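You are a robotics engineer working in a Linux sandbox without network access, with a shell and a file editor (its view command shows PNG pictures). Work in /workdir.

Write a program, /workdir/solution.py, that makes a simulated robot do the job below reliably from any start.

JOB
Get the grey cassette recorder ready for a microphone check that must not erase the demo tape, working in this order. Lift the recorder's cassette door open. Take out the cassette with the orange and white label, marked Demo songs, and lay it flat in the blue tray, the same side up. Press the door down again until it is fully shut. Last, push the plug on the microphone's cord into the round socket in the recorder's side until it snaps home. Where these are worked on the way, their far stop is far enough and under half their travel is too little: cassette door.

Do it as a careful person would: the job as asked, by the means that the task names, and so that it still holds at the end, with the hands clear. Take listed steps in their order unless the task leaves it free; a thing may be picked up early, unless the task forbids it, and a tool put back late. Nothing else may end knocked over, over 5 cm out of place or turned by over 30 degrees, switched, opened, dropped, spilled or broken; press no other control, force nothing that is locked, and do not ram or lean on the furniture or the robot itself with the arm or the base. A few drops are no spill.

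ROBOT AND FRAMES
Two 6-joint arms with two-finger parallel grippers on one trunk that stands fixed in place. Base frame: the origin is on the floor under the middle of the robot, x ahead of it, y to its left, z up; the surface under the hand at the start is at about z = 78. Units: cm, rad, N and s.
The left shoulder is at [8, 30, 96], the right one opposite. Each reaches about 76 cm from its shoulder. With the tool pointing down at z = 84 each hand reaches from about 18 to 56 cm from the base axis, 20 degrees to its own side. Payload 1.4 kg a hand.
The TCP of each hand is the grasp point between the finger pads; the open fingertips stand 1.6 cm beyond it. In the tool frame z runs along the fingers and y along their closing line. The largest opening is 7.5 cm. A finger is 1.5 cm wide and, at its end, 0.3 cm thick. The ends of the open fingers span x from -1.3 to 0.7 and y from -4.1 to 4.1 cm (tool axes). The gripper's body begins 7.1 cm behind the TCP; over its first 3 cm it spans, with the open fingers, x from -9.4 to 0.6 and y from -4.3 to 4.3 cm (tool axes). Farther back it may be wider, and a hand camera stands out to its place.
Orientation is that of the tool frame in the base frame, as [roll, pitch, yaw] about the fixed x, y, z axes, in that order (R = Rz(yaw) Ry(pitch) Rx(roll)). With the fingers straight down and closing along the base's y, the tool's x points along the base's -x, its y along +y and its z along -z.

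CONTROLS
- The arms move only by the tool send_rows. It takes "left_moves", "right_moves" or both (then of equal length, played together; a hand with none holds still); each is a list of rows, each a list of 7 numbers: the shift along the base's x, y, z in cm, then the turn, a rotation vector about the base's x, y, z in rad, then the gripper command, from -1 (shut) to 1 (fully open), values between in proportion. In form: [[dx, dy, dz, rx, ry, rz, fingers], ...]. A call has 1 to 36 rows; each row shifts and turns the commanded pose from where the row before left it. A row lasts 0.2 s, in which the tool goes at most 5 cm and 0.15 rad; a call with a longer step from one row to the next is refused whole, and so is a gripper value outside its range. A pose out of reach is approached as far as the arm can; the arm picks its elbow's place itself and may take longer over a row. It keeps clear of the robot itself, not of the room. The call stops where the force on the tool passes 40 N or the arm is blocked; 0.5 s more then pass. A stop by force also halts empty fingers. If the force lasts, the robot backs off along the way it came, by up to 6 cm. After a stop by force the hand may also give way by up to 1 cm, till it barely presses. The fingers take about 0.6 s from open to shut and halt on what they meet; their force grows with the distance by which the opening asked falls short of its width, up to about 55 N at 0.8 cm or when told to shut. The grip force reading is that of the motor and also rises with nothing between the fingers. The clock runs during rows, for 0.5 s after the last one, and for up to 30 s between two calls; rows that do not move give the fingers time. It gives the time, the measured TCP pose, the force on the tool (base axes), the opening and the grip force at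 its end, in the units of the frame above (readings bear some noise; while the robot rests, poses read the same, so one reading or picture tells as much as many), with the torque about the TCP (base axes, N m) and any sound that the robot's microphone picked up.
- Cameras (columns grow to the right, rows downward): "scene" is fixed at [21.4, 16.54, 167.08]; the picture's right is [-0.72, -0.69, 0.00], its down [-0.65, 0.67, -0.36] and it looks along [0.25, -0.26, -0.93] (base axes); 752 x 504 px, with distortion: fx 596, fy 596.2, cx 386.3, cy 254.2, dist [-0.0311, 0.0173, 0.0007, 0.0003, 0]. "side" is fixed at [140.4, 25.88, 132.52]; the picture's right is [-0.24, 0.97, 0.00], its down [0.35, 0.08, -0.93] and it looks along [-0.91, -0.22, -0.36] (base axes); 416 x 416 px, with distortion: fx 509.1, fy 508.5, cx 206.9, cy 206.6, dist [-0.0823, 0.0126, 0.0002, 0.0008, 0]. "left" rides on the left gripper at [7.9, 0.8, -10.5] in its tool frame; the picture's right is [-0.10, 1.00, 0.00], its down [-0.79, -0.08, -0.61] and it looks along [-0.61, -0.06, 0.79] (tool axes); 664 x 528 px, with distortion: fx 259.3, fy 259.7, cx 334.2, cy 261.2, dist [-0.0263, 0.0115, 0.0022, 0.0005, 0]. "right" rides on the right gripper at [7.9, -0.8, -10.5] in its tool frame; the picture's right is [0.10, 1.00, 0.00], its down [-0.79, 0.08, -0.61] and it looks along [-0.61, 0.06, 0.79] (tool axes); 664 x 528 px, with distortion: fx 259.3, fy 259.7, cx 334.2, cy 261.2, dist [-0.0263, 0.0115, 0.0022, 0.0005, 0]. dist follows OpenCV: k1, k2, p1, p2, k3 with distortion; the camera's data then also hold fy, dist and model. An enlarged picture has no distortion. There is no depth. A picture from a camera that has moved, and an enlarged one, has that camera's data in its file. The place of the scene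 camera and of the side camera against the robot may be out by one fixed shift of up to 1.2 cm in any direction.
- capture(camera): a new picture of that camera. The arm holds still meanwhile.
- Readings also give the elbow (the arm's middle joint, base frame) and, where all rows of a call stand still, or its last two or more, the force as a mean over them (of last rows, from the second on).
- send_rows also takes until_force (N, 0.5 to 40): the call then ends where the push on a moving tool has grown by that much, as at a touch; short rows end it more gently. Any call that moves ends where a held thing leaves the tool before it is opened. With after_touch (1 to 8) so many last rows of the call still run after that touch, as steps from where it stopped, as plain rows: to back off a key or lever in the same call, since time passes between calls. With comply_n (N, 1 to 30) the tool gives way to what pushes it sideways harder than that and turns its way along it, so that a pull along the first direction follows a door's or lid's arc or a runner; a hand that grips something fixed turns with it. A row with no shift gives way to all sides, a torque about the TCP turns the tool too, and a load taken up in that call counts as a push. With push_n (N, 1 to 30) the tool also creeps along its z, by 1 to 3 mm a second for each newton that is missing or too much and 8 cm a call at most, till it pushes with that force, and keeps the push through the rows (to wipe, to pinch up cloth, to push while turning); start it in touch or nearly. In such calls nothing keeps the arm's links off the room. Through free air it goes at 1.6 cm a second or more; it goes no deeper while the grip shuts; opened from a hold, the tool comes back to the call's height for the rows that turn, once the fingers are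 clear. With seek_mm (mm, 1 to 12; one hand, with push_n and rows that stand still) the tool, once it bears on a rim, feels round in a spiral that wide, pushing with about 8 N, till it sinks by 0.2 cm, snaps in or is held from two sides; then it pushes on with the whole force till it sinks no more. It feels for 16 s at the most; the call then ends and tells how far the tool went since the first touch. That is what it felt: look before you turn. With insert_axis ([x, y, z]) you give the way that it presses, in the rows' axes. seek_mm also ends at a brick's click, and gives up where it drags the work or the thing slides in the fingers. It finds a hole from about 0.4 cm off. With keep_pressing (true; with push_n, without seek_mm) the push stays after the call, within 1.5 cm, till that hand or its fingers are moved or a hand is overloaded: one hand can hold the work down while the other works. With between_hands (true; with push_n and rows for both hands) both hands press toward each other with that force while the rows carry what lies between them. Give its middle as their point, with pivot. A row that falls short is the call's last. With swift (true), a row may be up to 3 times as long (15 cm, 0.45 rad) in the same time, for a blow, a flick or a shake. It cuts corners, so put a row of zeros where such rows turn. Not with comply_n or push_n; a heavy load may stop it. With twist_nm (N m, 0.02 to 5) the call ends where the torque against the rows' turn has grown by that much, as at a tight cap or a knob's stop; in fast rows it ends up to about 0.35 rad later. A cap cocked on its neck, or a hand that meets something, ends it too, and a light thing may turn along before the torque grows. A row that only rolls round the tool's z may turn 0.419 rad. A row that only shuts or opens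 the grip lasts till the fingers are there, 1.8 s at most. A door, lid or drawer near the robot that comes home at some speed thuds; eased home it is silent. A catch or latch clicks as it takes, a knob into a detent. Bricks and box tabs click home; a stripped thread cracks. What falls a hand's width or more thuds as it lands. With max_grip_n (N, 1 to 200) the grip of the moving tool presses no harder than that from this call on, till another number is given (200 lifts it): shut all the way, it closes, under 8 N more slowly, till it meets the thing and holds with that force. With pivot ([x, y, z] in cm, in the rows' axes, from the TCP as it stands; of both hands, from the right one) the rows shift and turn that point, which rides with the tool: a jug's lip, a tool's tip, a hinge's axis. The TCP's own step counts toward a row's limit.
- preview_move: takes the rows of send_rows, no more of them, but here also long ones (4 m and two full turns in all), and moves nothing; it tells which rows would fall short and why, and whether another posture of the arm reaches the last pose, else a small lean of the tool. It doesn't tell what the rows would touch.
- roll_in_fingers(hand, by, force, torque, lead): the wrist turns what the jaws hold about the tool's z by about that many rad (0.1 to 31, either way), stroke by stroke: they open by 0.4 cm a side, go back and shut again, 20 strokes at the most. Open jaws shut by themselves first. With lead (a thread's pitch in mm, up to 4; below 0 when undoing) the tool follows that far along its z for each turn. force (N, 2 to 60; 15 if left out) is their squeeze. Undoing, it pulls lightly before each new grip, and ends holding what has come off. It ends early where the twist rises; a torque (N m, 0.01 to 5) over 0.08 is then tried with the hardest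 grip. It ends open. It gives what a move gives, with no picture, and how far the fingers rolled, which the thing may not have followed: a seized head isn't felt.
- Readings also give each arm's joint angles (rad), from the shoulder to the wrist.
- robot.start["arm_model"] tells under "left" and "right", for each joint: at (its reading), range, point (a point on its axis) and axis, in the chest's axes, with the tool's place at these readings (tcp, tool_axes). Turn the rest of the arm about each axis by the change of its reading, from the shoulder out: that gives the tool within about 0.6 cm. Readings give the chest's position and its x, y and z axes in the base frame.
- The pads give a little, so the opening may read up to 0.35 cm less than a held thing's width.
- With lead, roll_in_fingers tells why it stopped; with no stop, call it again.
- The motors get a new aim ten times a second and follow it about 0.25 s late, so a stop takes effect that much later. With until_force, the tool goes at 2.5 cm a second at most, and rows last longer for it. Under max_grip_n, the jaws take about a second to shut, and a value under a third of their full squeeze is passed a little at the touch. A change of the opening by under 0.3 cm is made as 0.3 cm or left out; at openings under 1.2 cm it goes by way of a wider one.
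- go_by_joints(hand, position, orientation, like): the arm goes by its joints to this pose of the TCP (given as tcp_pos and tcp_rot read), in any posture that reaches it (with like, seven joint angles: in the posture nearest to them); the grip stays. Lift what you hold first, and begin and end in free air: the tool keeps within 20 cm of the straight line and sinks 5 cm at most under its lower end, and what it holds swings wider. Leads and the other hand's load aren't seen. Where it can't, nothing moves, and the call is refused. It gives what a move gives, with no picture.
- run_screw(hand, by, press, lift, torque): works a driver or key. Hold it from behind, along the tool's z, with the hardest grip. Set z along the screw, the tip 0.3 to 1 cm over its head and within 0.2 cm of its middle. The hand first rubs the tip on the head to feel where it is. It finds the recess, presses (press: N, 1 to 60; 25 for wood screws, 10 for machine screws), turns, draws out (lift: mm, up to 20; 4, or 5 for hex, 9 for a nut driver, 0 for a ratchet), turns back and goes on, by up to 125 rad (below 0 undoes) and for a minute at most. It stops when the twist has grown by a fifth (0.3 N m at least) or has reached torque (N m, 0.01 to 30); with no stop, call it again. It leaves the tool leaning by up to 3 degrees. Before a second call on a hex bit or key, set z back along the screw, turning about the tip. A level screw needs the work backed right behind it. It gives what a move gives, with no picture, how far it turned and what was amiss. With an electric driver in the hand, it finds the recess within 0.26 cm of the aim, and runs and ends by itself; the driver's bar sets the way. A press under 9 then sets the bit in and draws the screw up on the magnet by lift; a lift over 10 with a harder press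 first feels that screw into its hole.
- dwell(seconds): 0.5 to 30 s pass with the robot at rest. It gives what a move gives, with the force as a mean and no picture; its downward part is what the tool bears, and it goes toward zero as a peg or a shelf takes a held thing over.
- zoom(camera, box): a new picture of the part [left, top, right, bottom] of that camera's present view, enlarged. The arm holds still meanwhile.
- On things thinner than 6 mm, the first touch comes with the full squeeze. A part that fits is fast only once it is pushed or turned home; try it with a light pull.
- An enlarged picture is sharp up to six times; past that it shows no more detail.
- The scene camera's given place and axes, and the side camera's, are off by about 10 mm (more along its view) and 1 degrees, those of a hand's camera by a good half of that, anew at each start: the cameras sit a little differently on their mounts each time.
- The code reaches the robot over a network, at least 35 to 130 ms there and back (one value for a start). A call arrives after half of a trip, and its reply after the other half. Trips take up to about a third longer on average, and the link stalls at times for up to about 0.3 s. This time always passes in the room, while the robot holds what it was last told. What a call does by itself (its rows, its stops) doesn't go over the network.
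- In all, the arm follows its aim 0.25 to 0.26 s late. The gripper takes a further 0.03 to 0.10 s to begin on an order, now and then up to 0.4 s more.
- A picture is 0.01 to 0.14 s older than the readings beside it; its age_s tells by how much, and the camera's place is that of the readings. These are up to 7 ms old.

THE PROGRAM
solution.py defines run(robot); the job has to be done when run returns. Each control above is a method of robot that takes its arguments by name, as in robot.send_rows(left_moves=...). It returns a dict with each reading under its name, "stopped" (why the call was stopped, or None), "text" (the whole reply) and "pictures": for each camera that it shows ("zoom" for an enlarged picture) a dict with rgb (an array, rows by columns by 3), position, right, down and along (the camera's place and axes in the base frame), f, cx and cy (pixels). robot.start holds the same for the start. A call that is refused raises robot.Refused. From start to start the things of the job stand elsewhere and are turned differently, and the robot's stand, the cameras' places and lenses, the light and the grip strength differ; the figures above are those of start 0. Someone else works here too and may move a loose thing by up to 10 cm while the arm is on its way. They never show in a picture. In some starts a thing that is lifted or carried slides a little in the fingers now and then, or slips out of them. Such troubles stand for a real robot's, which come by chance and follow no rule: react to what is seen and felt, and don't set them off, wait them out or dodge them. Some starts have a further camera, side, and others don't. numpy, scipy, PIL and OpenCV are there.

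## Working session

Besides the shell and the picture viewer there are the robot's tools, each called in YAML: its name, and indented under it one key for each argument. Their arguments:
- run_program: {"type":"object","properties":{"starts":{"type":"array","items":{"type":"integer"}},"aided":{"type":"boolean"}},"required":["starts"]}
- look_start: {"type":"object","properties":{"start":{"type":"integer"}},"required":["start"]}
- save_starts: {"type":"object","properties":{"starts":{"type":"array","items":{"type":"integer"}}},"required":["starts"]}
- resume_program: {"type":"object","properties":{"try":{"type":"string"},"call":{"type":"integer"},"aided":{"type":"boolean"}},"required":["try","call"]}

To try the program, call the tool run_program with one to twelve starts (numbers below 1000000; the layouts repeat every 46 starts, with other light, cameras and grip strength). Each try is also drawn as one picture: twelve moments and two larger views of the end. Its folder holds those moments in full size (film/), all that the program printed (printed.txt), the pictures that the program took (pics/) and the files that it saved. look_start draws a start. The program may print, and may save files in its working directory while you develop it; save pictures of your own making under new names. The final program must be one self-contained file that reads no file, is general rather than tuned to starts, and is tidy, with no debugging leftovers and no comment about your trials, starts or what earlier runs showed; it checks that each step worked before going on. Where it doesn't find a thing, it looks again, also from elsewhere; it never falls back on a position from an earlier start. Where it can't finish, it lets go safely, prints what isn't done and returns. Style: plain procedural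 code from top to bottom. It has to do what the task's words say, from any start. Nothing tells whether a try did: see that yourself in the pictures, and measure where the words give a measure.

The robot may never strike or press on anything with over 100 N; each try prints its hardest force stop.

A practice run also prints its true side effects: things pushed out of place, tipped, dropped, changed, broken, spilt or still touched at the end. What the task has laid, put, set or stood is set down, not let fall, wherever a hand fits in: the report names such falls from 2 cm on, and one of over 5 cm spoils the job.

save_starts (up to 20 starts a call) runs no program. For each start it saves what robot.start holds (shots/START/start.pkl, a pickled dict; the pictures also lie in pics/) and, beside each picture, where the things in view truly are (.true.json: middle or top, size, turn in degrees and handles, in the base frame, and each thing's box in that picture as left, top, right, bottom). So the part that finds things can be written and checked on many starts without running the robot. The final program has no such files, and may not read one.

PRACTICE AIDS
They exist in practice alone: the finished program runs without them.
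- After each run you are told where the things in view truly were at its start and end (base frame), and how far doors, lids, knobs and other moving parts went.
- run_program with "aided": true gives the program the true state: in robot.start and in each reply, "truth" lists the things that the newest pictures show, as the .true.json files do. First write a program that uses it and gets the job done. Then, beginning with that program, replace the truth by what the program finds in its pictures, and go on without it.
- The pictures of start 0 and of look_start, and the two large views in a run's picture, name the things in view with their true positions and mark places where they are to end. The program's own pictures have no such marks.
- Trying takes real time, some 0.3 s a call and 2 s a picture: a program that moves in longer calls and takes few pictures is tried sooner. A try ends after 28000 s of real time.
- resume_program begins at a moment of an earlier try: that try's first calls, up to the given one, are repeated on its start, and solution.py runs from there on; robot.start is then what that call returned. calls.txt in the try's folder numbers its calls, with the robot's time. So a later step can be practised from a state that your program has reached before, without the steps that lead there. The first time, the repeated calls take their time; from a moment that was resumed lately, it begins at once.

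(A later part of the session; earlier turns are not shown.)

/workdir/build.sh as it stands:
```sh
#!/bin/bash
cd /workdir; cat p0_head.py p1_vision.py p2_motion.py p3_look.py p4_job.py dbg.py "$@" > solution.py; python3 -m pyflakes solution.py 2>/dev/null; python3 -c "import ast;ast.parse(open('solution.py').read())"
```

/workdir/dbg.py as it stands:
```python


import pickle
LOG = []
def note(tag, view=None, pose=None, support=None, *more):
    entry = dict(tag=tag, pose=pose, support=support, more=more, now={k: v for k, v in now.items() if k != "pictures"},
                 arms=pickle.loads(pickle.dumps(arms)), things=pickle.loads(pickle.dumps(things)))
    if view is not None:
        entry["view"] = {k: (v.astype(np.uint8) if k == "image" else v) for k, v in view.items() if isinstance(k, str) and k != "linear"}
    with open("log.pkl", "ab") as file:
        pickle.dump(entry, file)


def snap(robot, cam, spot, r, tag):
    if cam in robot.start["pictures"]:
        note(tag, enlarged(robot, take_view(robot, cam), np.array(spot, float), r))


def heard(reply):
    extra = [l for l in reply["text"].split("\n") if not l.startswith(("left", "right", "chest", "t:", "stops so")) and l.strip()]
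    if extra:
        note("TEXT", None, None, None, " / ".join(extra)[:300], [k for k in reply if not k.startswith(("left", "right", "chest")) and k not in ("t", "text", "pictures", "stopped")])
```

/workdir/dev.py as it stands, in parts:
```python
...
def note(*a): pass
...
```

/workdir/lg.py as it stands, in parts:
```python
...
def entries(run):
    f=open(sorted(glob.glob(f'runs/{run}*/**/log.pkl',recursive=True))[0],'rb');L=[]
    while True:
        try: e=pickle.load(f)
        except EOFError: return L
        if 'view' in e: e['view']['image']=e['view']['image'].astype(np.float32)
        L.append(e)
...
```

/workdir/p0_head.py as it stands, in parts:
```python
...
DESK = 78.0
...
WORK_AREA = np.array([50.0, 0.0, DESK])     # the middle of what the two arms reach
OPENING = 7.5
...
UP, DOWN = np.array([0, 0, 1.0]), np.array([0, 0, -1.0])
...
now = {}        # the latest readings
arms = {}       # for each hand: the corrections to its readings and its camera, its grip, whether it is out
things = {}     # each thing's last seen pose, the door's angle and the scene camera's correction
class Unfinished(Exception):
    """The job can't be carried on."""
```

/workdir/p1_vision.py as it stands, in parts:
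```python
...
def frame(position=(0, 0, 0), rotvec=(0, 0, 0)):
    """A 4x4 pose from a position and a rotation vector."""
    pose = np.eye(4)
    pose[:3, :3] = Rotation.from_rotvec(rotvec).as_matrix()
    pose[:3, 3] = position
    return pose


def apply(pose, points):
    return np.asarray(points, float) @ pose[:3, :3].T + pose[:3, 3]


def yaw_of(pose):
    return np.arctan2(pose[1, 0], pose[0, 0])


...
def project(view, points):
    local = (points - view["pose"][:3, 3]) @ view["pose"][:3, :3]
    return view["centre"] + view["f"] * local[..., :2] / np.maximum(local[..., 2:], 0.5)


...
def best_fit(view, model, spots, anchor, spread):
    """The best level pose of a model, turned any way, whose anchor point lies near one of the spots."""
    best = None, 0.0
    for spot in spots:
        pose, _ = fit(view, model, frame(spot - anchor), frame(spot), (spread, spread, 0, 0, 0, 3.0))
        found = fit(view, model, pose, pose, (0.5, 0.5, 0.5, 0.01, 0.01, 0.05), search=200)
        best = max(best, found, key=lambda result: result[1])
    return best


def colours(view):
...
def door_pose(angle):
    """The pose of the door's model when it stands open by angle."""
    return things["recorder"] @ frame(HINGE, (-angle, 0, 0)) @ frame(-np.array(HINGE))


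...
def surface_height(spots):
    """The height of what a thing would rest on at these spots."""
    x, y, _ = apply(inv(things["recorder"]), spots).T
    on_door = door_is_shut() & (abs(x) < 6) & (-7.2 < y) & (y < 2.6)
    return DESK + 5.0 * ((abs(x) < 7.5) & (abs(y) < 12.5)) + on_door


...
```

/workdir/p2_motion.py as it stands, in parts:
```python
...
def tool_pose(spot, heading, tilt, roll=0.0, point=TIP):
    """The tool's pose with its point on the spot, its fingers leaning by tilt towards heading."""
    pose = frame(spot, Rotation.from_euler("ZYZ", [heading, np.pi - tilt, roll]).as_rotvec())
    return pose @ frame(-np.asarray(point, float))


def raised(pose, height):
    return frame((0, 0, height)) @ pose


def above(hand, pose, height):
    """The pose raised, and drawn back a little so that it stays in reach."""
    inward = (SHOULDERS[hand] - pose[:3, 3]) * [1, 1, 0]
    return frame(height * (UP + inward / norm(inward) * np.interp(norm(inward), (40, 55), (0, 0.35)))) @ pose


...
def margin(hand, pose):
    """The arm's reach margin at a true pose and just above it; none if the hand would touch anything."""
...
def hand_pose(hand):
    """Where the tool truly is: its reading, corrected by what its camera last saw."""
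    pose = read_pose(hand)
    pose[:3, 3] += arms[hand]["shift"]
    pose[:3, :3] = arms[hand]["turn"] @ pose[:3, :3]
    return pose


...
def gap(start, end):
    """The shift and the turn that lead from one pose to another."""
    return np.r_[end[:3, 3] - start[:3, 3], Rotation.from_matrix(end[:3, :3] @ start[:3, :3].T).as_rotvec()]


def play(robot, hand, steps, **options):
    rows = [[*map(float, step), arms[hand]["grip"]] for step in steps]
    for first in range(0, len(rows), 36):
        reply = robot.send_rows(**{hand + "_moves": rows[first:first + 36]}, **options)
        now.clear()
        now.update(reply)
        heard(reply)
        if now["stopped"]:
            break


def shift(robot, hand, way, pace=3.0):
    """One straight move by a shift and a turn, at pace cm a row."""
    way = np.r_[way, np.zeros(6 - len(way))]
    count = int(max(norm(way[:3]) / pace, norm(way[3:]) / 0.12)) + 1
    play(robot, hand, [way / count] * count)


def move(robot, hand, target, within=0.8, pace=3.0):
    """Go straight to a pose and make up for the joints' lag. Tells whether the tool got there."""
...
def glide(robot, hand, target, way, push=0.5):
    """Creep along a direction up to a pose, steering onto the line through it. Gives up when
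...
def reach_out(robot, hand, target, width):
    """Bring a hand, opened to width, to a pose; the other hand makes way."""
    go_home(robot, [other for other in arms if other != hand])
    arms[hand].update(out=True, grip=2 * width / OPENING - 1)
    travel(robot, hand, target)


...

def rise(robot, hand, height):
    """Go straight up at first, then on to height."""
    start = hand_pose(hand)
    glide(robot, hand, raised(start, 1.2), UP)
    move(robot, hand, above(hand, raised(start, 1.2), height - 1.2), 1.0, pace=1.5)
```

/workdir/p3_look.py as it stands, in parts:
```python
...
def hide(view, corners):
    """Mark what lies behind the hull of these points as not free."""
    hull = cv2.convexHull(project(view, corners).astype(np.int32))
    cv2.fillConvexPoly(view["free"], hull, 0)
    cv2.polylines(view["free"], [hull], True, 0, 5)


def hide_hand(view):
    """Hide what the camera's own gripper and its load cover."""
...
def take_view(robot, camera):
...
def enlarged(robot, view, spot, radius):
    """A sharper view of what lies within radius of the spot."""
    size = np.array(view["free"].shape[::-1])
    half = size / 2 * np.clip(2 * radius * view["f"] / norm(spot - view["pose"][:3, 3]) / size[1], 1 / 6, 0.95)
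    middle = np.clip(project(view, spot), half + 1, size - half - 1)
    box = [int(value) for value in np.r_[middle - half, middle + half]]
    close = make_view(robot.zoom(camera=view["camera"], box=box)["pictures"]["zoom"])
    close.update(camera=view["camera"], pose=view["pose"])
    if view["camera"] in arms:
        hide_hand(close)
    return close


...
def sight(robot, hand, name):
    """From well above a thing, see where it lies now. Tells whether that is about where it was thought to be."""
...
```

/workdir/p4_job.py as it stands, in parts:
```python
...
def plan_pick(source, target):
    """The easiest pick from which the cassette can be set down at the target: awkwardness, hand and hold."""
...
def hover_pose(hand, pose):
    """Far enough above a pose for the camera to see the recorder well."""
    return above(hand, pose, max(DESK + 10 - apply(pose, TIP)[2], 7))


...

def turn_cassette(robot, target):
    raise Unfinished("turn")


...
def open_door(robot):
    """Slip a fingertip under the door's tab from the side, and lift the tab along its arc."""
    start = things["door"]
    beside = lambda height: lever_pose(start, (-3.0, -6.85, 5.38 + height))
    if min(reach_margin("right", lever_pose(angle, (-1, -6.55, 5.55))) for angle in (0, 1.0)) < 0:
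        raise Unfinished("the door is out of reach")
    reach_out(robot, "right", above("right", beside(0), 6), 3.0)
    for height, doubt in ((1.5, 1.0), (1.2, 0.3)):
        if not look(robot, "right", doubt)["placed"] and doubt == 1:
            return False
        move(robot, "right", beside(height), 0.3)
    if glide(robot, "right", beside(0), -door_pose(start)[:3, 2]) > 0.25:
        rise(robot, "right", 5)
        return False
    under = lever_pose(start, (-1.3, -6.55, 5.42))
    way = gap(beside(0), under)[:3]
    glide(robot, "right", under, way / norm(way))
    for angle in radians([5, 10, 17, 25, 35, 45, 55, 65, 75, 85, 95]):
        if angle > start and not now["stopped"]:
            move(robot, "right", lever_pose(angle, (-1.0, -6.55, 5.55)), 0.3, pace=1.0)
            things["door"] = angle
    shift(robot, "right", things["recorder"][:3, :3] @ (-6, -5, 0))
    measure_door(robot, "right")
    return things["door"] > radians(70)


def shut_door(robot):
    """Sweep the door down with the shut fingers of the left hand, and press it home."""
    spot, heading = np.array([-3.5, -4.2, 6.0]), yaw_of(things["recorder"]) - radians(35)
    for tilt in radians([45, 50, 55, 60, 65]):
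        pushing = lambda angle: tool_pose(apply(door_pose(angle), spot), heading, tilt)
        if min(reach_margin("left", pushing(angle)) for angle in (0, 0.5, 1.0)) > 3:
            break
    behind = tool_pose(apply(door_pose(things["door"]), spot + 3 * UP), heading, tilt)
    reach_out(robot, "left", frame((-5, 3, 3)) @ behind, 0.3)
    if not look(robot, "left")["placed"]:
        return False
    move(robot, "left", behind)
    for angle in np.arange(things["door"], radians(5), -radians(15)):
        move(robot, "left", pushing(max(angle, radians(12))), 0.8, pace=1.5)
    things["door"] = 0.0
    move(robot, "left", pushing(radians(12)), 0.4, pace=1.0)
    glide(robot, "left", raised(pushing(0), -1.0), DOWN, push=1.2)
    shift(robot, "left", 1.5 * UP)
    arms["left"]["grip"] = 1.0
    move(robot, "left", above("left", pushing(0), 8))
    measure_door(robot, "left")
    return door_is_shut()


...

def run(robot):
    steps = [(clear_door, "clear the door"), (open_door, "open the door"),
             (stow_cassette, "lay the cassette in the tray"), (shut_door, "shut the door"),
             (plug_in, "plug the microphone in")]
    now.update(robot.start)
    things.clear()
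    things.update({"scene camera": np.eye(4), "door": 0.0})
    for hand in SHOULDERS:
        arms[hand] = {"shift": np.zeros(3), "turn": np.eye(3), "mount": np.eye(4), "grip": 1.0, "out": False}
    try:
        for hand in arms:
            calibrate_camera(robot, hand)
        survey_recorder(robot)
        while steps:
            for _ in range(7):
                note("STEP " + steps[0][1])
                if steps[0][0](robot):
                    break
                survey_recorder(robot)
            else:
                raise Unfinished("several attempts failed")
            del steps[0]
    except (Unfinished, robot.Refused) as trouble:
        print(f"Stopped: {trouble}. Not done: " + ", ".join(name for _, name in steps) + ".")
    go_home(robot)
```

```bash
cd /workdir; python3 lg.py 014 19:62 | cut -c1-150
```

```text
19 t66.0 STEP open the door    
20 t76.2 look right [53.94 10.17 78.31] y0.5 0.56 [-0.02 -0.68 -0.4 ] [ 0.9  0.7 -0.3]  
21 t79.2 look right [53.82  9.7  78.01] y0.2 0.56 [-0.02  0.01  0.02] [-0.2 -0.  -0. ]  
22 t85.8 glide  [ 0.03 -0.    0.08] [ 0.1 -0.1 -0.1] 0  
23 t93.5 glide  [-0.03  0.01  0.19] [ 0.6 -0.5 -0.2] 0  
24 t100.0 MISS  right [-0.22  0.03 -0.4 ] [-0.9  1.1  0.3]  
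25 t116.8 look right [53.79  9.65 78.2 ] y-0.4 0.66 [ 0.11 -0.03 -0.16] [-0.1  0.2  0.6]  
26 t121.5 angle  0.86 80 [35 39 38 59 49 39 37 34 37 40 86 72 51]  
27 t121.5 door right [53.82  6.14 84.99] y0.2  
28 t121.5 door scene [53.82  6.14 84.99] y0.2  
29 t121.5 STEP lay the cassette in the tray    
30 t121.5 tray scene [ 51.78 -20.    77.64] y-32.8 0.90  
31 t121.5 in tray  [-22.91  11.54  -0.53] [-0.3 -1.4 33.1]  
32 t121.5 plan  right 15.00  
33 t129.1 look right [53.5  10.09 77.72] y1.6 0.75 [0.06 0.03 0.23] [-0.1 -0.2 -1.4]  
34 t129.1 cassette right [38.78  2.1  78.5 ] y0.1 0.86  
35 t131.9 cassette near right [38.71  2.12 78.49] y0.1 0.85 [ 0.07 -0.01  0.02] [ 0.  -0.2  0. ]  
36 t138.6 glide  [-0.01 -0.03  0.06] [ 0.1  0.2 -0.2] 0  
37 t145.4 glide  [0.09 0.12 0.71] [ 0.4 -0.6  0.2] 0.65  
38 t150.8 cassette held right [ 51.5  -20.03  85.07] y-33.1 0.84 [0.11 0.04 0.1 ] [ 0.  -0.4 -0.3]  
39 t150.8 tray right [ 52.11 -20.42  77.87] y-32.5 0.34  
40 t166.3 glide  [-0.07 -0.06 -0.36] [-0.   0.  -0.1] 0.57  
41 t173.8 recorder scene [53.82  9.69 77.96] y0.2 0.72  
42 t173.8 STEP lay the cassette in the tray    
43 t173.8 tray scene [ 51.78 -20.    77.78] y-32.8 0.90  
44 t173.8 cassette scene [38.58  2.3  78.31] y0.7 0.90  
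45 t173.8 in tray  [-23.19  11.59  -0.68] [-0.8 -2.4 33.5]  
46 t173.8 plan  right 15.00  
47 t188.7 look right [53.98  9.6  78.08] y0.2 0.75 [-0.1   0.08 -0.  ] [-0.   0.2  0. ]  
48 t188.7 cassette right [38.73  2.31 78.5 ] y1.0 0.86  
49 t191.7 cassette near right [38.71  2.3  78.47] y0.8 0.85 [0.03 0.02 0.03] [-0.  -0.3  0.2]  
50 t198.4 glide  [-0.09  0.03  0.06] [-0.2 -0.1 -0.2] 0  
51 t207.6 glide  [-0.16 -0.11 -0.15] [-0.   0.  -0.1] 0  
52 t212.9 cassette held right [ 51.31 -19.81  84.96] y-32.9 0.85 [0.02 0.04 0.08] [ 0.1 -0.4 -0. ]  
53 t212.9 tray right [ 51.89 -20.23  77.92] y-32.4 0.34  
54 t230.5 glide  [-0.02 -0.02 -0.33] [-0.   0.1  0. ] 0.56  
55 t238.1 recorder scene [53.82  9.7  77.99] y0.2 0.72  
56 t238.1 STEP lay the cassette in the tray    
57 t238.1 tray scene [ 51.78 -20.    77.82] y-32.8 0.90  
58 t238.1 cassette scene [38.55  2.05 78.32] y2.3 0.91  
59 t238.1 in tray  [-23.08  11.35  -0.68] [-1.  -2.4 35.1]  
60 t238.1 plan  right 15.00  
61 t252.7 look right [53.75  9.85 78.11] y0.5 0.75 [ 0.08 -0.08 -0.03] [-0.   0.2 -0.3]  
```

```bash
cd /workdir && python3 lg.py 014 27 30 38 39
```

```text
(no output)
```

View /workdir/v/d.png

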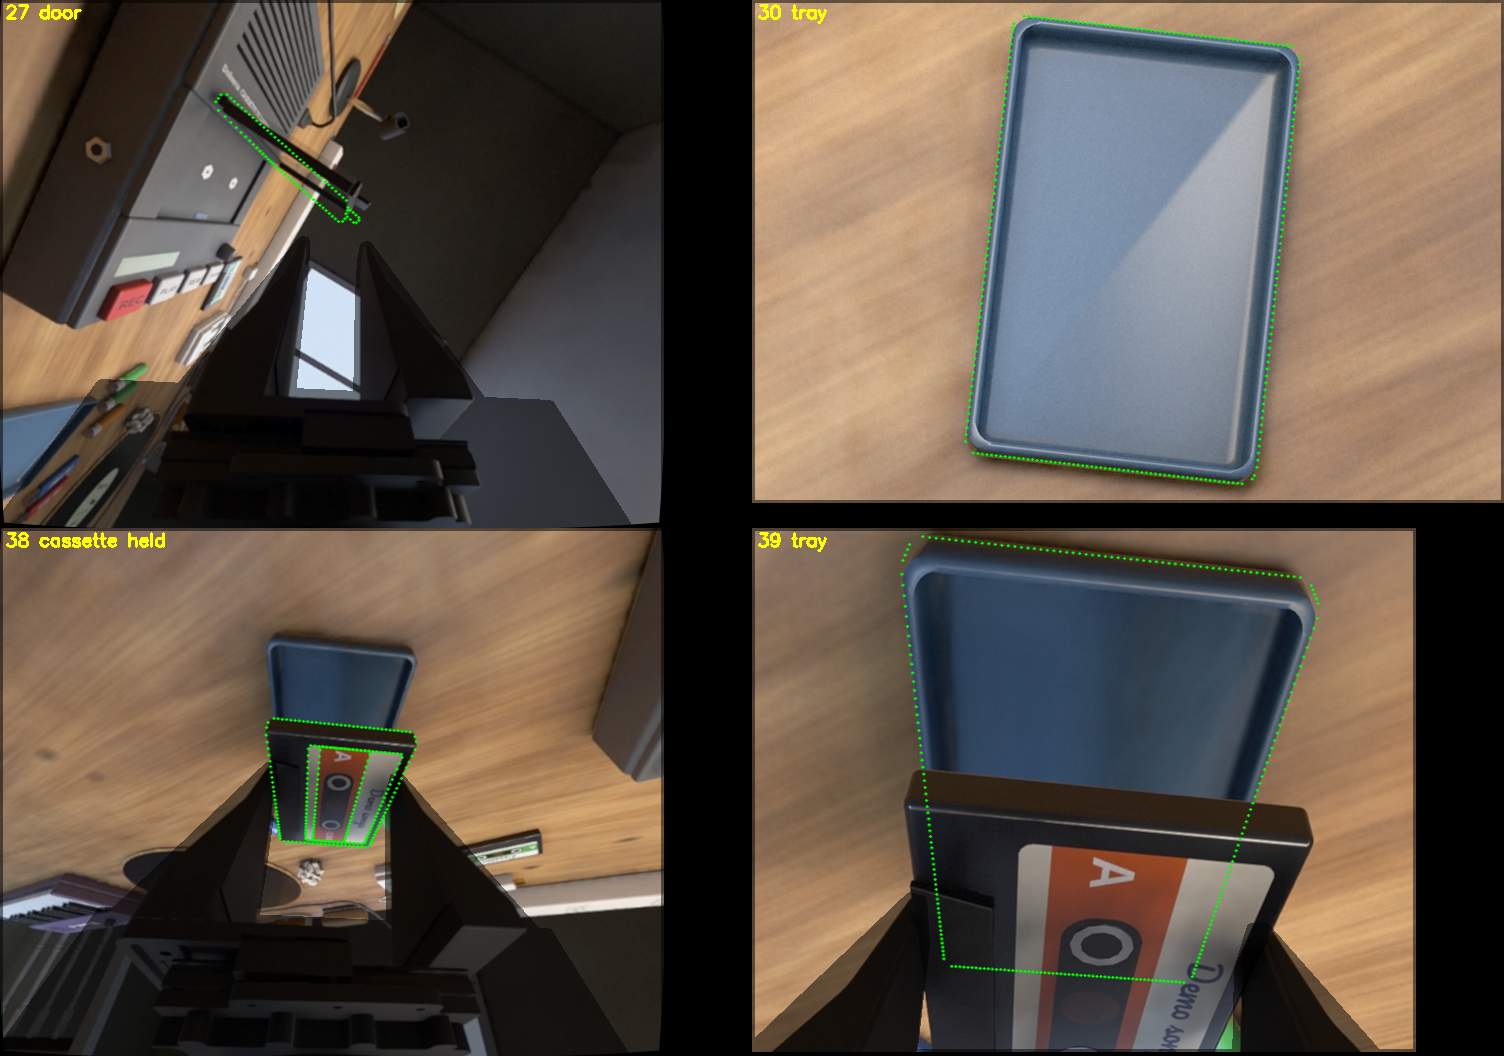

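```bash
cd /workdir && python3 - <<'E'
s=open('p3_look.py').read()
s=s.replace('''    hull = cv2.convexHull(project(view, corners).astype(np.int32))
''','''    view.setdefault("hidden", []).append(apply(inv(view["pose"]), corners))
    hull = cv2.convexHull(project(view, corners).astype(np.int32))
''')
s=s.replace('''    if view["camera"] in arms:
        hide_hand(close)
    return close''','''    for corners in view.get("hidden", []):
        hide(close, apply(view["pose"], corners))
    return close''')
open('p3_look.py','w').write(s)
s=open('p1_vision.py').read()
s=s.replace('''(spread, spread, 0, 0, 0, 3.0))
''','''(spread, spread, 0, 0, 0, 3.0), search=2000)
''').replace('''        best = max(best, found, key=lambda result: result[1])
''','''        best = max(best, found, key=lambda result: result[1])
        if best[1] > 0.62:
            break
''')
open('p1_vision.py','w').write(s)
s=open('p2_motion.py').read()
a=s.index('def rise(')
s=s[:a]+'''def rise(robot, hand, height):
    start = hand_pose(hand)
    shift(robot, hand, 2.5 * UP, pace=0.5)
    move(robot, hand, above(hand, start, height), 0.7, pace=1.5)
'''
open('p2_motion.py','w').write(s)
s=open('p4_job.py').read()
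s=s.replace('''    return things["door"] > radians(70)''','''    return things["door"] > radians(65)''')
s=s.replace('''    behind = tool_pose(apply(door_pose(things["door"]), spot + 3 * UP), heading, tilt)''','''    behind = frame((0, 2, 0)) @ pushing(radians(100))''')
s=s.replace('''    for angle in np.arange(things["door"], radians(5), -radians(15)):
        move(robot, "left", pushing(max(angle, radians(12))), 0.8, pace=1.5)
    things["door"] = 0.0
    move(robot, "left", pushing(radians(12)), 0.4, pace=1.0)
''','''    for angle in radians([90, 70, 50, 30, 14]):
        move(robot, "left", pushing(angle), 0.6, pace=1.0)
    things["door"] = 0.0
''')
s=s.replace('''def turn_cassette(robot, target):
    raise Unfinished("turn")
''','''def plan_turn(start, target):
    """How to slide the cassette round so that it can be picked: the hand, its pose on the
    cassette, its opening and the cassette's pose afterwards. The fingertips press only where
    the cassette is borne from below."""
    line = np.linspace((-3.6, 0, 0.45), (3.6, 0, 0.45), 25)
    borne = line[surface_height(apply(start, line) - [0, 0.6, 0]) > start[2, 3] - 0.9]
    if len(borne) < 8:
        return None
    middle, spread = (borne[0] + borne[-1]) / 2, min(borne[-1, 0] - borne[0, 0], 6.5)
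    pivot = apply(start, middle)
    if start[2, 3] > DESK + 6:
        goal_spot = apply(things["recorder"], (-2.0, -2.0, pivot[2] - DESK))
    else:
        goal_spot = pivot + (4, 4, 0) * (WORK_AREA - (15, 0, 0) - pivot) / norm(WORK_AREA - (15, 0, 0) - pivot)
    best = np.inf, None
    for turn in radians([0, 25, -25, 40, -40, 55, -55]):
        goal = frame(goal_spot, (0, 0, turn)) @ frame(-pivot) @ start
        pick_cost = plan_pick(goal, target)[0] + 0.4 * abs(turn)
        for hand, heading, tilt in product(arms, radians([60, 75, 90, 105, 120]), radians(np.arange(20, 66, 9))):
            for grip in (tool_pose(middle, side * heading, tilt) for side in (1, -1) if pick_cost < best[0]):
                spare = min(margin(hand, start @ grip), margin(hand, goal @ grip))
                cost = pick_cost + 0.3 * tilt + 0.2 * abs(np.cos(heading)) + 0.1 * max(4 - spare, 0)
                if spare > 0.8 and cost < best[0]:
                    best = cost, (hand, grip, spread, goal)
    return best[1]


def turn_cassette(robot, target):
    """Press on the cassette with both fingertips and slide it round to where a hand can take it."""
    plan = plan_turn(things["cassette"], target)
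    if plan is None:
        raise Unfinished("the cassette lies out of reach")
    hand, grip, spread, goal = plan
    note("turn", None, goal, None, hand, spread, np.degrees(np.arccos(-grip[2, 2])), things["cassette"])
    reach_out(robot, hand, hover_pose(hand, things["cassette"] @ grip), OPENING)
    if not sight(robot, hand, "cassette"):
        return
    start = things.pop("cassette") @ grip
    arms[hand]["grip"] = 2 * spread / OPENING - 1
    move(robot, hand, raised(start, 1.5), 0.3)
    glide(robot, hand, raised(start, -0.6), DOWN)
    for _ in range(4):
        way = gap(hand_pose(hand), goal @ grip) * [1, 1, 0, 0, 0, 1] / (4 - _)
        play(robot, hand, [way / 4] * 4)
        note("turning", take_view(robot, hand), None, None, gap(hand_pose(hand), goal @ grip))
    rise(robot, hand, 6)
''')
open('p4_job.py','w').write(s)
E
cat > mkres.py <<'E'
# python3 mkres.py RUN idx "code": driver that restores my state at log entry idx; prints the call number
from lg import *
import base64,os
e=entries(sys.argv[1])[int(sys.argv[2])]
st=base64.b64encode(pickle.dumps((e['arms'],e['things']))).decode()
body=sys.argv[3].replace(';;','\n    ')
open('er.py','w').write(f'''

def run(robot):
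    import base64
    now.update(robot.start);a,t=pickle.loads(base64.b64decode("{st}"));arms.update(a);things.update(t)
    {body}
''')
os.system('./build.sh er.py')
d=sorted(glob.glob(f'runs/{sys.argv[1]}*'))[0]
c=[l.split() for l in open(d+'/calls.txt') if l[0].isdigit() and 'send_rows' in l]
print(d,[x[0] for x in c if abs(float(x[1])-e['now']['t'])<.11])
E
cat > t14.py <<'E'
from dev import *
from multiprocessing import Pool
def one(s):
    T={t['name']:t for t in truth(s)};c=np.array(T['cassette door']['centre'])+[0,2.4,0];c[2]=78
    things['recorder']=frame(c);things['door']=0.;t=T['cassette tape'];C=frame((*t['centre'][:2],84.45),(0,0,radians(t['yaw'])))
    park=frame(c+[-15,-8,.45]);t0=time.time();cost,h,g=plan_pick(C,park)
    o=f"{s} rec{c[:2]} cas{C[:2,3]-c[:2]} {t['yaw']:.0f}: "
    if h: o+=f'{h} {np.degrees(np.arccos(-g[2,2])):.0f} m{margin(h,C@g):.1f}'
    else:
        p=plan_turn(C,park)
        if p: h,g,sp,G=p;o+=f'TURN {h} tilt {np.degrees(np.arccos(-g[2,2])):.0f} spread {sp:.1f} -> {G[:2,3]-c[:2]} {np.degrees(yaw_of(G)):.0f} {plan_pick(G,park)[:2]} {time.time()-t0:.0f}s'
        else: o+='NONE'
    things['door']=1.6;t=T['blue battery tray'];Y=frame((*t['centre'][:2],78.7),(0,0,radians(t['yaw'])))
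    cost,h,g=plan_pick(park,Y);o+=f' | tray {h} {cost:.2f}'
    return o
np.set_printoptions(precision=1,suppress=True)
with Pool(2) as p: print('\n'.join(p.map(one,range(36))))
E
python3 t14.py
```

```text
0 rec[54. 10.] cas[ 0. -2.] 0: left 20 m3.3 | tray right 0.72
1 rec[54. 10.] cas[ 1.1 -2. ] 39: right 40 m4.1 | tray right 0.72
2 rec[54. 15.] cas[-0.2 -3.4] -27: left 15 m3.2 | tray right 0.72
3 rec[64.  0.] cas[ 0. -2.] 0: right 50 m4.2 | tray right 0.72
4 rec[64. 10.] cas[ 0.9 -3.5] 1: left 45 m3.6 | tray right 0.96
5 rec[64. 10.] cas[-2.1 -0.8] -171: left 40 m4.4 | tray right 1.03
6 rec[59. 10.] cas[-0.1 -3.1] -75: left 45 m3.4 | tray right 0.72
7 rec[64. 10.] cas[ 1.8 -2.6] 7: left 45 m3.4 | tray right 0.96
8 rec[59. 10.] cas[-1.  -1.6] 148: left 25 m3.9 | tray right 0.75
9 rec[69.  5.] cas[-0.1 -2.9] 65: right 65 m1.3 | tray right 1.07
10 rec[59. 10.] cas[ 0.  -3.2] 53: right 45 m4.2 | tray right 0.72
11 rec[54. 10.] cas[ 1.5 -2.3] 173: left 25 m4.3 | tray right 0.72
12 rec[59. 10.] cas[ 1.  -0.4] -175: left 35 m4.7 | tray right 1.75
13 rec[54. 10.] cas[ 0. -2.] 0: left 20 m3.3 | tray right 0.72
14 rec[69.  5.] cas[-0.1 -3.6] 152: left 55 m3.5 | tray right 1.07
15 rec[54. 10.] cas[ 0.5 -2.3] -89: left 30 m1.5 | tray right 0.72
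16 rec[59. 10.] cas[-0.6 -3.2] -10: left 30 m3.8 | tray right 0.72
17 rec[64. 10.] cas[ 1.4 -2.9] 166: left 45 m4.6 | tray right 0.96
18 rec[59. 15.] cas[ 0.2 -3. ] 92: left 65 m1.0 | tray right 0.96
19 rec[64. 10.] cas[ 2.3 -2.1] -72: left 60 m0.9 | tray right 1.29
20 rec[69.  5.] cas[ 0.8 -2.2] -9: left 55 m3.9 | tray right 1.07
21 rec[59. 10.] cas[-2.1 -1.1] -1: left 25 m3.4 | tray right 0.72
22 rec[59. 10.] cas[ 0. -2.] 0: left 30 m3.2 | tray right 0.72
23 rec[69.  5.] cas[-1.7 -2. ] -80: TURN right tilt 65 spread 6.5 -> [-2. -2.] -40 (np.float64(2.1189624832941876), 'left') 1s | tray right 1.07
24 rec[59. 15.] cas[ 2.8 -2.2] -88: TURN left tilt 47 spread 6.5 -> [-2. -2.] -48 (np.float64(1.0726646259971648), 'left') 1s | tray right 0.96
25 rec[59. 10.] cas[-0.1 -3.1] 169: left 30 m3.5 | tray right 1.60
26 rec[64. 10.] cas[ 0. -2.] 0: left 40 m4.2 | tray right 0.96
27 rec[64. 10.] cas[ 0. -2.] 0: left 40 m4.2 | tray right 1.03
28 rec[59. 10.] cas[ 0.9 -3.1] 115: left 40 m3.2 | tray right 2.10
29 rec[54. 10.] cas[ 1.3 -6.1] 76: right 40 m2.9 | tray right 0.76
30 rec[54. 10.] cas[ 1.2 -2. ] -98: right 55 m3.9 | tray right 1.23
31 rec[54. 10.] cas[-2.3 -1.8] -97: left 15 m1.2 | tray right 0.72
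32 rec[64. 10.] cas[ 1.7 -3.3] 125: left 50 m4.0 | tray right 0.96
33 rec[64. 10.] cas[-1.7 -2.7] 174: left 35 m3.8 | tray right 0.96
34 rec[59. 15.] cas[-0.7 -2.8] 74: right 60 m3.1 | tray right 0.96
35 rec[64. 10.] cas[-1.9 -2.3] 97: left 65 m1.5 | tray right 0.96
```

```bash
cd /workdir && ./build.sh
```

```text
(no output)
```

run_program:
  starts: [13,23]

```text
start 13: the program ran to its end; ended at 849 s after 818 calls; force stops 0; side effects: recorder was pushed out of place; recorder plug was pushed out of place; recorder cord was pushed out of place; picture: runs/015_start13/film.png
truly, at the start (base frame, cm): cassette door middle [54.0, 7.6, 83.8], turned to -0.0 degrees (shut 0.0, open 100.0); cassette tape middle [54.0, 8.0, 84.5], turned 0.0 degrees; blue battery tray middle [51.8, -19.7, 78.7], turned -33.0 degrees; microphone plug middle [37.2, 10.1, 78.6], turned -100.0 degrees; recorder microphone socket middle [46.5, 7.0, 80.4], turned -90.0 degrees; microphone cord middle [35.6, 29.4, 79.0]; recorder mains cord middle [60.9, 24.1, 81.5]; usb stick middle [60.6, -32.5, 78.4], turned 90.0 degrees; usb stick middle [60.6, -36.0, 78.4], turned 90.0 degrees; cassette recorder middle [54.0, 10.0, 80.5], turned 0.0 degrees; rechargeable battery middle [64.0, -27.0, 78.7], turned -180.0 degrees; tempo weight middle [60.4, 46.7, 92.2], slid to 4.0 (shut 0.0, open 8.5); metronome catch middle [58.4, 48.4, 81.5], slid to 1.59 (shut 0.0, open 1.6); rechargeable battery middle [64.0, -23.0, 78.7], turned -180.0 degrees; microphone middle [48.6, 52.8, 79.9], turned 145.0 degrees; rechargeable battery middle [64.0, -20.0, 78.7], turned -180.0 degrees
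truly, at the end (base frame, cm): cassette door middle [77.1, 14.6, 83.8], turned to -0.0 degrees (shut 0.0, open 100.0); cassette tape middle [51.6, -20.1, 78.8], turned -32.0 degrees; blue battery tray middle [51.4, -19.9, 78.7], turned -32.0 degrees; microphone plug middle [37.4, 9.2, 78.6], turned -93.0 degrees; recorder microphone socket middle [71.0, 10.2, 80.4], turned -59.0 degrees; microphone cord middle [39.4, 26.1, 78.4]; microphone middle [52.2, 50.2, 79.9], turned -133.0 degrees; tempo weight middle [60.4, 46.7, 92.2], slid to 4.0 (shut 0.0, open 8.5); metronome catch middle [58.4, 48.4, 81.5], slid to 1.59 (shut 0.0, open 1.6); usb stick middle [60.6, -32.5, 78.4], turned 90.0 degrees; usb stick middle [60.6, -36.0, 78.4], turned 90.0 degrees; metronome pendulum middle [60.3, 49.8, 82.1], turned to 16.8 degrees (shut -36.0, open 36.0); rechargeable battery middle [64.0, -27.0, 78.7], turned -180.0 degrees; metronome winding key middle [66.5, 42.9, 83.0], turned to -0.0 degrees (shut 0.0, open 360.0); rechargeable battery middle [64.0, -23.0, 78.7], turned -180.0 degrees; wooden metronome middle [65.1, 49.9, 88.7], turned -84.0 degrees
truly, parts that move: cassette door turns from 0 (shut) to 100 (open) degrees: -0 at the start, -0 to 96.2 on the way, -0 at the end; tempo weight slides from 0 (shut) to 85 (open) mm: 40 at the start, 40 to 40 on the way, 40 at the end; metronome catch slides from 0 (shut) to 16 (open) mm: 15.9 at the start, 15.9 to 15.9 on the way, 15.9 at the end; recorder record button slides from 0 (shut) to 3 (open) mm: -0 at the start, -0 to -0 on the way, -0 at the end; recorder play button slides from 0 (shut) to 3 (open) mm: -0 at the start, -0 to -0 on the way, -0 at the end; recorder rewind button slides from 0 (shut) to 3 (open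) mm: -0 at the start, -0 to -0 on the way, -0 at the end; recorder volume knob turns from 0 (shut) to 270 (open) degrees: 135 at the start, 135 to 135 on the way, 135 at the end; recorder stop button slides from 0 (shut) to 3 (open) mm: -0 at the start, -0 to -0 on the way, -0 at the end
Stopped: several attempts failed. Not done: plug the microphone in.

start 23: the program ran to its end; ended at 267 s after 206 calls; force stops 0; side effects: none; picture: runs/015_start23/film.png
truly, at the start (base frame, cm): cassette door middle [69.0, 2.6, 83.8], turned to -0.0 degrees (shut 0.0, open 100.0); cassette tape middle [67.3, 3.0, 84.5], turned -80.0 degrees; blue battery tray middle [54.6, -24.9, 78.7], turned 111.0 degrees; microphone plug middle [52.2, 5.1, 78.6], turned -100.0 degrees; recorder microphone socket middle [61.5, 2.0, 80.4], turned -90.0 degrees; microphone cord middle [50.6, 24.4, 79.0]; microphone middle [63.6, 47.8, 79.9], turned 145.0 degrees; recorder record button middle [63.9, -5.6, 83.2], slid to -0.0 (shut 0.0, open 0.3); metronome catch middle [73.4, 43.4, 81.5], slid to 1.59 (shut 0.0, open 1.6); recorder play button middle [67.3, -5.6, 83.2], slid to -0.0 (shut 0.0, open 0.3); tempo weight middle [75.4, 41.7, 92.2], slid to 4.0 (shut 0.0, open 8.5); usb stick middle [75.6, -37.5, 78.4], turned 90.0 degrees; recorder mains cord middle [75.9, 19.1, 81.5]; metronome pendulum middle [75.3, 44.8, 82.1], turned to 16.8 degrees (shut -36.0, open 36.0); usb stick middle [75.6, -41.0, 78.4], turned 90.0 degrees; cassette recorder middle [69.0, 5.0, 80.5], turned 0.0 degrees
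truly, at the end (base frame, cm): cassette door middle [69.0, 2.6, 83.8], turned to -0.0 degrees (shut 0.0, open 100.0); cassette tape middle [67.4, 3.0, 84.5], turned -79.0 degrees; blue battery tray middle [54.6, -24.9, 78.7], turned 111.0 degrees; microphone plug middle [52.2, 5.1, 78.6], turned -100.0 degrees; recorder microphone socket middle [61.5, 2.0, 80.4], turned -90.0 degrees; microphone cord middle [50.6, 24.4, 79.0]; microphone middle [63.6, 47.8, 79.9], turned 145.0 degrees; metronome catch middle [73.4, 43.4, 81.5], slid to 1.59 (shut 0.0, open 1.6); tempo weight middle [75.4, 41.7, 92.2], slid to 4.0 (shut 0.0, open 8.5); recorder mains cord middle [75.9, 19.1, 81.5]; recorder record button middle [63.9, -5.6, 83.2], slid to -0.0 (shut 0.0, open 0.3); metronome pendulum middle [75.3, 44.8, 82.1], turned to 16.8 degrees (shut -36.0, open 36.0); cassette recorder middle [69.0, 5.0, 80.5], turned 0.0 degrees; recorder play button middle [67.3, -5.6, 83.2], slid to -0.0 (shut 0.0, open 0.3); metronome winding key middle [81.5, 37.9, 83.0], turned to -0.0 degrees (shut 0.0, open 360.0); wooden metronome middle [80.1, 45.0, 88.7], turned -84.0 degrees
truly, parts that move: cassette door turns from 0 (shut) to 100 (open) degrees: -0 at the start, -0 to -0 on the way, -0 at the end; recorder record button slides from 0 (shut) to 3 (open) mm: -0 at the start, -0 to -0 on the way, -0 at the end; metronome catch slides from 0 (shut) to 16 (open) mm: 15.9 at the start, 15.9 to 15.9 on the way, 15.9 at the end; recorder play button slides from 0 (shut) to 3 (open) mm: -0 at the start, -0 to -0 on the way, -0 at the end; tempo weight slides from 0 (shut) to 85 (open) mm: 40 at the start, 40 to 40 on the way, 40 at the end; metronome pendulum turns from -36 (shut) to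 36 (open) degrees: 16.8 at the start, 16.8 to 16.8 on the way, 16.8 at the end; recorder rewind button slides from 0 (shut) to 3 (open) mm: -0 at the start, -0 to -0 on the way, -0 at the end; recorder volume knob turns from 0 (shut) to 270 (open) degrees: 135 at the start, 135 to 135 on the way, 135 at the end
Stopped: several attempts failed. Not done: clear the door, open the door, lay the cassette in the tray, shut the door, plug the microphone in.
```

```bash
cd /workdir && python3 lg.py 015_start13 19:90 -f | sed -E 's/ r:[0-9.]+\[[^]]*\]//' | cut -c1-175 | awk '{ if ($3=="STEP" && $4=="plug") n++; if (n<2) print }'
```

```text
19 t70.0 look right [53.79  9.74 78.  ] y0.2 0.56 [ 0.01 -0.04  0.01] [-0.2 -0.  -0. ] l:6.88[-2.5, -1.3, -1.8] 
20 t76.7 glide  [-0.09  0.01  0.03] [-0.1  0.4  0.2] 0 l:6.88[-2.1, -2.1, -1.0] 
21 t84.5 glide  [-0.02  0.01  0.16] [ 0.4 -0.6 -0.4] 0 l:6.88[-2.8, -0.3, -1.8] 
22 t90.9 MISS  right [-0.13 -0.05 -0.39] [-1.2  1.5  0.2] l:6.88[-2.4, -1.1, -0.6] 
23 t107.9 MISS  right [ 0.07 -0.24 -0.46] [ 0.2 -0.3 -0.1] l:6.88[-2.0, -0.9, -0.7] 
24 t112.1 MISS  right [-0.31 -0.47 -0.89] [-0.4  0.1 -0.1] l:6.88[-2.1, -0.6, -1.1] 
25 t116.0 look right [53.75  9.63 78.19] y-0.4 0.65 [ 0.15 -0.01 -0.16] [-0.1  0.3  0.6] l:6.88[-0.8, 0.3, 0.1] 
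26 t120.6 angle  1.06 58 [36 40 41 62 49 44 45 68 60 38 74 18 41] l:6.88[-0.1, -0.4, -0.9] 
27 t120.6 door right [53.82  6.05 82.67] y0.2 l:6.88[-0.1, -0.4, -0.9] 
28 t120.6 door scene [53.82  6.05 82.67] y0.2 l:6.88[-0.1, -0.4, -0.9] 
29 t120.6 recorder scene [53.82  9.69 77.97] y0.2 0.72 l:6.88[-0.1, -0.4, -0.9] 
30 t120.6 STEP open the door   l:6.88[-0.1, -0.4, -0.9] 
31 t129.7 look right [53.88  9.56 77.91] y0.3 0.55 [-0.2   0.06  0.04] [ 0.2 -0.3 -0.1] l:6.88[-0.9, -0.8, -0.3] 
32 t132.2 look right [53.72  9.78 78.08] y0.1 0.62 [ 0.23 -0.11 -0.05] [0.  0.5 0.1] l:6.88[-0.6, -0.5, -0.5] 
33 t138.2 glide  [-0.01  0.04  0.53] [ 0.6 -0.5  0.1] 0 l:6.88[-0.4, 0.1, -0.9] 
34 t143.6 glide  [ 0.56 -0.79 -1.07] [-1.7  1.2 -2. ] 0.70 l:6.88[-1.0, -0.7, -0.1] 
35 t147.8 MISS  right [-0.73 -0.72 -1.61] [-1.6  1.3 -0.4] l:6.88[-1.2, -0.3, 0.0] 
36 t152.0 MISS  right [-0.07 -0.81 -1.09] [-0.  -0.  -0.3] l:6.88[-0.4, -0.9, 0.1] 
37 t155.3 MISS  right [ 0.07 -0.95 -0.62] [ 0.1 -0.4 -0.2] l:6.88[-0.9, -0.6, 0.1] 
38 t159.1 MISS  right [-0.72  0.02 -0.52] [0.  0.4 0.4] l:6.88[-1.3, 0.2, 0.2] 
39 t160.3 look right [53.83  9.73 78.04] y0.5 0.58 [-0.04 -0.01 -0.03] [ 0.   0.  -0.3] l:6.88[-0.9, -0.1, -0.1] 
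40 t165.6 angle  1.31 17 [ 51  66 117  69  56  46  39  33  33  35  67  17  41] l:6.88[-1.3, -0.9, 0.0] 
41 t165.6 door right [53.82  8.16 78.95] y0.2 l:6.88[-1.3, -0.9, 0.0] 
42 t165.6 door scene [53.82  8.16 78.95] y0.2 l:6.88[-1.3, -0.9, 0.0] 
43 t165.6 recorder scene [53.88  9.7  77.98] y0.2 0.72 l:6.88[-1.3, -0.9, 0.0] 
44 t165.6 STEP open the door   l:6.88[-1.3, -0.9, 0.0] 
45 t175.2 look right [53.95  9.58 77.82] y0.2 0.57 [-0.19  0.12  0.14] [ 0.  -0.4 -0.1] l:6.88[-0.5, -0.9, 0.1] 
46 t177.2 look right [53.82  9.8  77.99] y0.5 0.59 [ 0.1  -0.08  0.04] [-0.   0.4 -0.4] l:6.88[-1.2, 0.1, -0.2] 
47 t183.9 glide  [ 0.06 -0.09  0.02] [ 0.2 -0.3  0.1] 0 l:6.88[-0.5, -1.7, -0.5] 
48 t190.1 glide  [-0.02  0.1   0.08] [ 0.2 -0.4  0.1] 0 l:6.88[-0.6, 0.4, -0.4] 
49 t204.4 MISS  right [-0.08  0.05 -0.36] [ 0.1 -0.4  0.1] l:6.88[-0.1, -0.3, -0.1] 
50 t208.4 MISS  right [-0.32 -0.3  -0.87] [-0.5  0.4 -0.1] l:6.88[-0.9, -0.8, 0.1] 
51 t211.6 look right [53.75  9.64 78.12] y-0.7 0.65 [ 0.11  0.01 -0.13] [-0.2 -0.2  0.8] l:6.88[0.5, 0.1, 0.3] 
52 t216.1 angle  1.00 63 [34 41 43 61 54 44 49 50 71 43 69 19 40] l:6.88[-0.8, -0.8, 0.1] 
53 t216.1 door right [53.89  6.02 83.2 ] y0.2 l:6.88[-0.8, -0.8, 0.1] 
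54 t216.1 door scene [53.89  6.02 83.2 ] y0.2 l:6.88[-0.8, -0.8, 0.1] 
55 t216.1 recorder scene [53.88  9.7  78.  ] y0.2 0.72 l:6.88[-0.8, -0.8, 0.1] 
56 t216.1 STEP open the door   l:6.88[-0.8, -0.8, 0.1] 
57 t225.2 look right [54.05  9.55 77.95] y0.3 0.57 [-0.32  0.15  0.01] [ 0.  -0.4 -0.1] l:6.88[-0.7, -0.8, 0.5] 
58 t227.4 look right [53.7   9.81 77.99] y0.2 0.63 [ 0.28 -0.15  0.02] [ 0.2  0.4 -0. ] l:6.88[-0.7, -0.4, 0.3] 
59 t233.2 MISS  right [0.36 0.02 0.29] [-0.6  0.8 -0. ] l:6.88[-0.8, -0.8, 1.3] 
60 t236.2 glide  [-0.03 -0.09  0.4 ] [ 0.3 -0.2  0.1] 0 l:6.88[-0.1, -0.2, -0.5] 
61 t241.7 glide  [ 0.65 -0.66 -0.76] [-1.1  0.9 -1.7] 0.78 l:6.88[-1.0, 0.0, 0.1] 
62 t245.8 MISS  right [-0.77 -0.53 -1.42] [-1.3  0.9 -0.1] l:6.88[0.6, -0.1, -0.1] 
63 t249.9 MISS  right [-0.39 -0.57 -1.05] [-0.4 -0.1  0.1] l:6.88[-0.3, 0.1, 0.6] 
64 t252.4 MISS  right [-1.1   3.23  4.72] [ 5.2 -3.   4.4] l:6.88[0.5, -0.1, 0.0] 
65 t258.7 MISS  right [0.02 0.23 0.73] [ 1.3 -0.8  0.1] l:6.88[-0.4, -0.1, 0.4] 
66 t259.9 look right [53.77  9.73 78.01] y0.2 0.63 [ 0.13 -0.04 -0.  ] [ 0.   0.1 -0. ] l:6.88[-0.7, -0.5, 0.4] 
67 t264.7 angle  0.88 97 [34 39 38 55 50 40 39 37 39 45 74 31 64] l:6.88[-0.7, 0.0, -0.8] 
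68 t264.7 door right [53.89  6.84 86.66] y0.2 l:6.88[-0.7, 0.0, -0.8] 
69 t264.7 door scene [53.89  6.84 86.66] y0.2 l:6.88[-0.7, 0.0, -0.8] 
70 t264.7 STEP lay the cassette in the tray   l:6.88[-0.7, 0.0, -0.8] 
71 t264.7 tray scene [ 51.78 -20.    77.82] y-32.8 0.90 l:6.88[-0.7, 0.0, -0.8] 
72 t264.7 in tray  [-23.21  11.63  -0.5 ] [-0.2 -1.1 35.1] l:6.88[-0.7, 0.0, -0.8] 
73 t264.7 plan  right 15.00 l:6.88[-0.7, 0.0, -0.8] 
74 t270.1 look right [53.7  10.13 77.74] y1.4 0.75 [-0.05  0.02  0.22] [-0.3 -0.3 -1.2] l:6.88[-1.1, 0.2, 0.1] 
75 t270.1 cassette right [38.55  2.35 78.52] y2.2 0.84 l:6.88[-1.1, 0.2, 0.1] 
76 t273.0 cassette near right [38.61  2.24 78.5 ] y2.0 0.85 [-0.06  0.11  0.01] [ 0.  -0.3  0.2] l:6.88[-0.3, 0.0, -0.4] 
77 t280.4 glide  [-0.05 -0.12  0.09] [-0.1  0.1 -0.1] 0 l:6.88[0.6, 0.6, 0.3] 
78 t290.0 cassette held right [ 51.07 -19.92  84.96] y-33.1 0.85 [-0.01 -0.02  0.06] [-0.2 -0.  -0.5] l:6.88[-1.5, 0.1, 0.3] 
79 t290.0 tray right [ 51.86 -20.25  77.91] y-32.2 0.65 l:6.88[-1.5, 0.1, 0.3] 
80 t294.6 cassette held right [ 51.81 -20.22  81.95] y-33.3 0.73 [-0.05  0.03  0.01] [ 0.1 -0.1 -0. ] l:6.88[-0.3, -0.1, -0.4] 
81 t294.6 tray near right [ 52.04 -20.4   77.91] y-32.4 0.51 [-0.18  0.15 -0.01] [-0.   0.   0.2] l:6.88[-0.3, -0.1, -0.4] 
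82 t305.6 glide  [-0.02 -0.   -0.38] [ 0.1  0.  -0. ] 0.55 l:6.88[-0.6, 0.0, 0.1] 
83 t312.3 look right [53.58  9.61 77.86] y0.6 0.42 [0.06 0.17 0.24] [-0.2 -0.1 -0.4] l:6.88[-0.4, -0.2, 0.0] 
84 t312.3 cassette right [ 51.49 -20.38  78.85] y-31.6 0.74 l:6.88[-0.4, -0.2, 0.0] 
85 t312.3 tray right [ 51.43 -20.24  77.97] y-31.2 0.82 l:6.88[-0.4, -0.2, 0.0] 
86 t312.3 in tray  [ 0.12 -0.09  0.18] [-0.5 -0.5 -0.4] l:6.88[-0.4, -0.2, 0.0] 
87 t312.3 STEP shut the door   l:6.88[-0.4, -0.2, 0.0] 
88 t319.5 look left [53.68  8.15 78.08] y-1.6 0.75 [-0.32  0.72  0.16] [ 1.8 -0.6  1.8] l:0.29[1.1, 1.8, 2.0] 
89 t330.7 TEXT  heard: click ['heard'] l:0.29[-3.2, 2.6, 1.4] 
```

```bash
cd /workdir && python3 lg.py 015_start23 3:26 -f | sed -E 's/ l:[0-9.]+\[[^]]*\]//' | cut -c1-175
```

```text
3 t2.6 STEP clear the door   r:7.49[-0.8, 1.1, 0.2] 
4 t2.6 cassette scene [66.37 -0.81 84.52] y-80.5 0.88 r:7.49[-0.8, 1.1, 0.2] 
5 t2.6 plan   r:7.49[-0.8, 1.1, 0.2] 
6 t2.6 turn  [66.12 -0.81 84.52] y-40.5 right 6.50 65.00 [66.37 -0.81 84.52] y-80.5 r:7.49[-0.8, 1.1, 0.2] 
7 t19.2 look right [68.85  4.92 77.67] y-0.3 0.52 [-1.   -3.92  0.14] [ 0.6 -1.1  0.2] r:7.49[-2.9, -3.2, 0.0] 
8 t19.2 cassette right [66.66 -0.63 84.43] y-80.8 0.78 r:7.49[-2.9, -3.2, 0.0] 
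9 t29.5 glide  [-0.13 -0.13 -0.67] [-0.5  0.9  0.1] 0.52 r:6.50[-1.6, -1.6, 2.7] 
10 t30.9 turning right [-0.62 -1.04  0.05] [-1.5  1.5 30.5] r:6.50[6.3, 4.8, 0.1] 
11 t32.5 turning right [-0.41 -0.97  0.08] [-1.5  1.6 20.6] r:6.50[6.0, 4.5, 0.2] 
12 t34.1 turning right [-0.24 -0.39  0.09] [-1.   2.3 10. ] r:6.50[-5.8, -2.1, 1.4] 
13 t35.6 turning right [0.35 0.2  0.04] [ 0.2  2.1 -0.1] r:6.50[-7.5, -3.2, 1.4] 
14 t42.9 recorder scene [68.08  1.16 78.05] y-0.2 0.73 r:6.50[6.2, 1.9, 1.4] 
15 t42.9 STEP clear the door   r:6.50[6.2, 1.9, 1.4] 
16 t42.9 cassette scene [66.36 -0.84 84.46] y-80.4 0.88 r:6.50[6.2, 1.9, 1.4] 
17 t42.9 plan   r:6.50[6.2, 1.9, 1.4] 
18 t42.9 turn  [66.08 -0.83 84.46] y-40.4 right 6.50 65.00 [66.36 -0.84 84.46] y-80.4 r:6.50[6.2, 1.9, 1.4] 
19 t56.6 look right [68.17  1.22 78.06] y0.3 0.54 [-0.18  0.01 -0.07] [-0.1 -0.2 -0.5] r:7.49[-10.1, -6.9, -0.2] 
20 t56.6 cassette right [66.37 -0.83 84.49] y-80.9 0.86 r:7.49[-10.1, -6.9, -0.2] 
21 t66.7 glide  [ 0.1   0.06 -1.34] [ 0.2 -0.1 -0.1] 0.69 r:6.50[-10.2, -5.9, 0.1] 
22 t68.2 turning right [-0.09 -0.55 -0.15] [ 0.3 -0.6 30.7] r:6.50[11.4, 7.6, -1.4] 
23 t69.8 turning right [-0.04 -0.36 -0.11] [ 0.3 -0.6 20.6] r:6.50[6.5, 4.2, -2.0] 
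24 t71.4 turning right [ 0.06 -0.25 -0.5 ] [ 0.4 -0.2 10.2] r:6.50[-11.1, -4.4, -0.4] 
25 t72.9 turning right [-0.31 -0.13 -2.24] [-0.2  1.6 -0.1] r:6.50[-5.0, -1.9, 1.7] 
```

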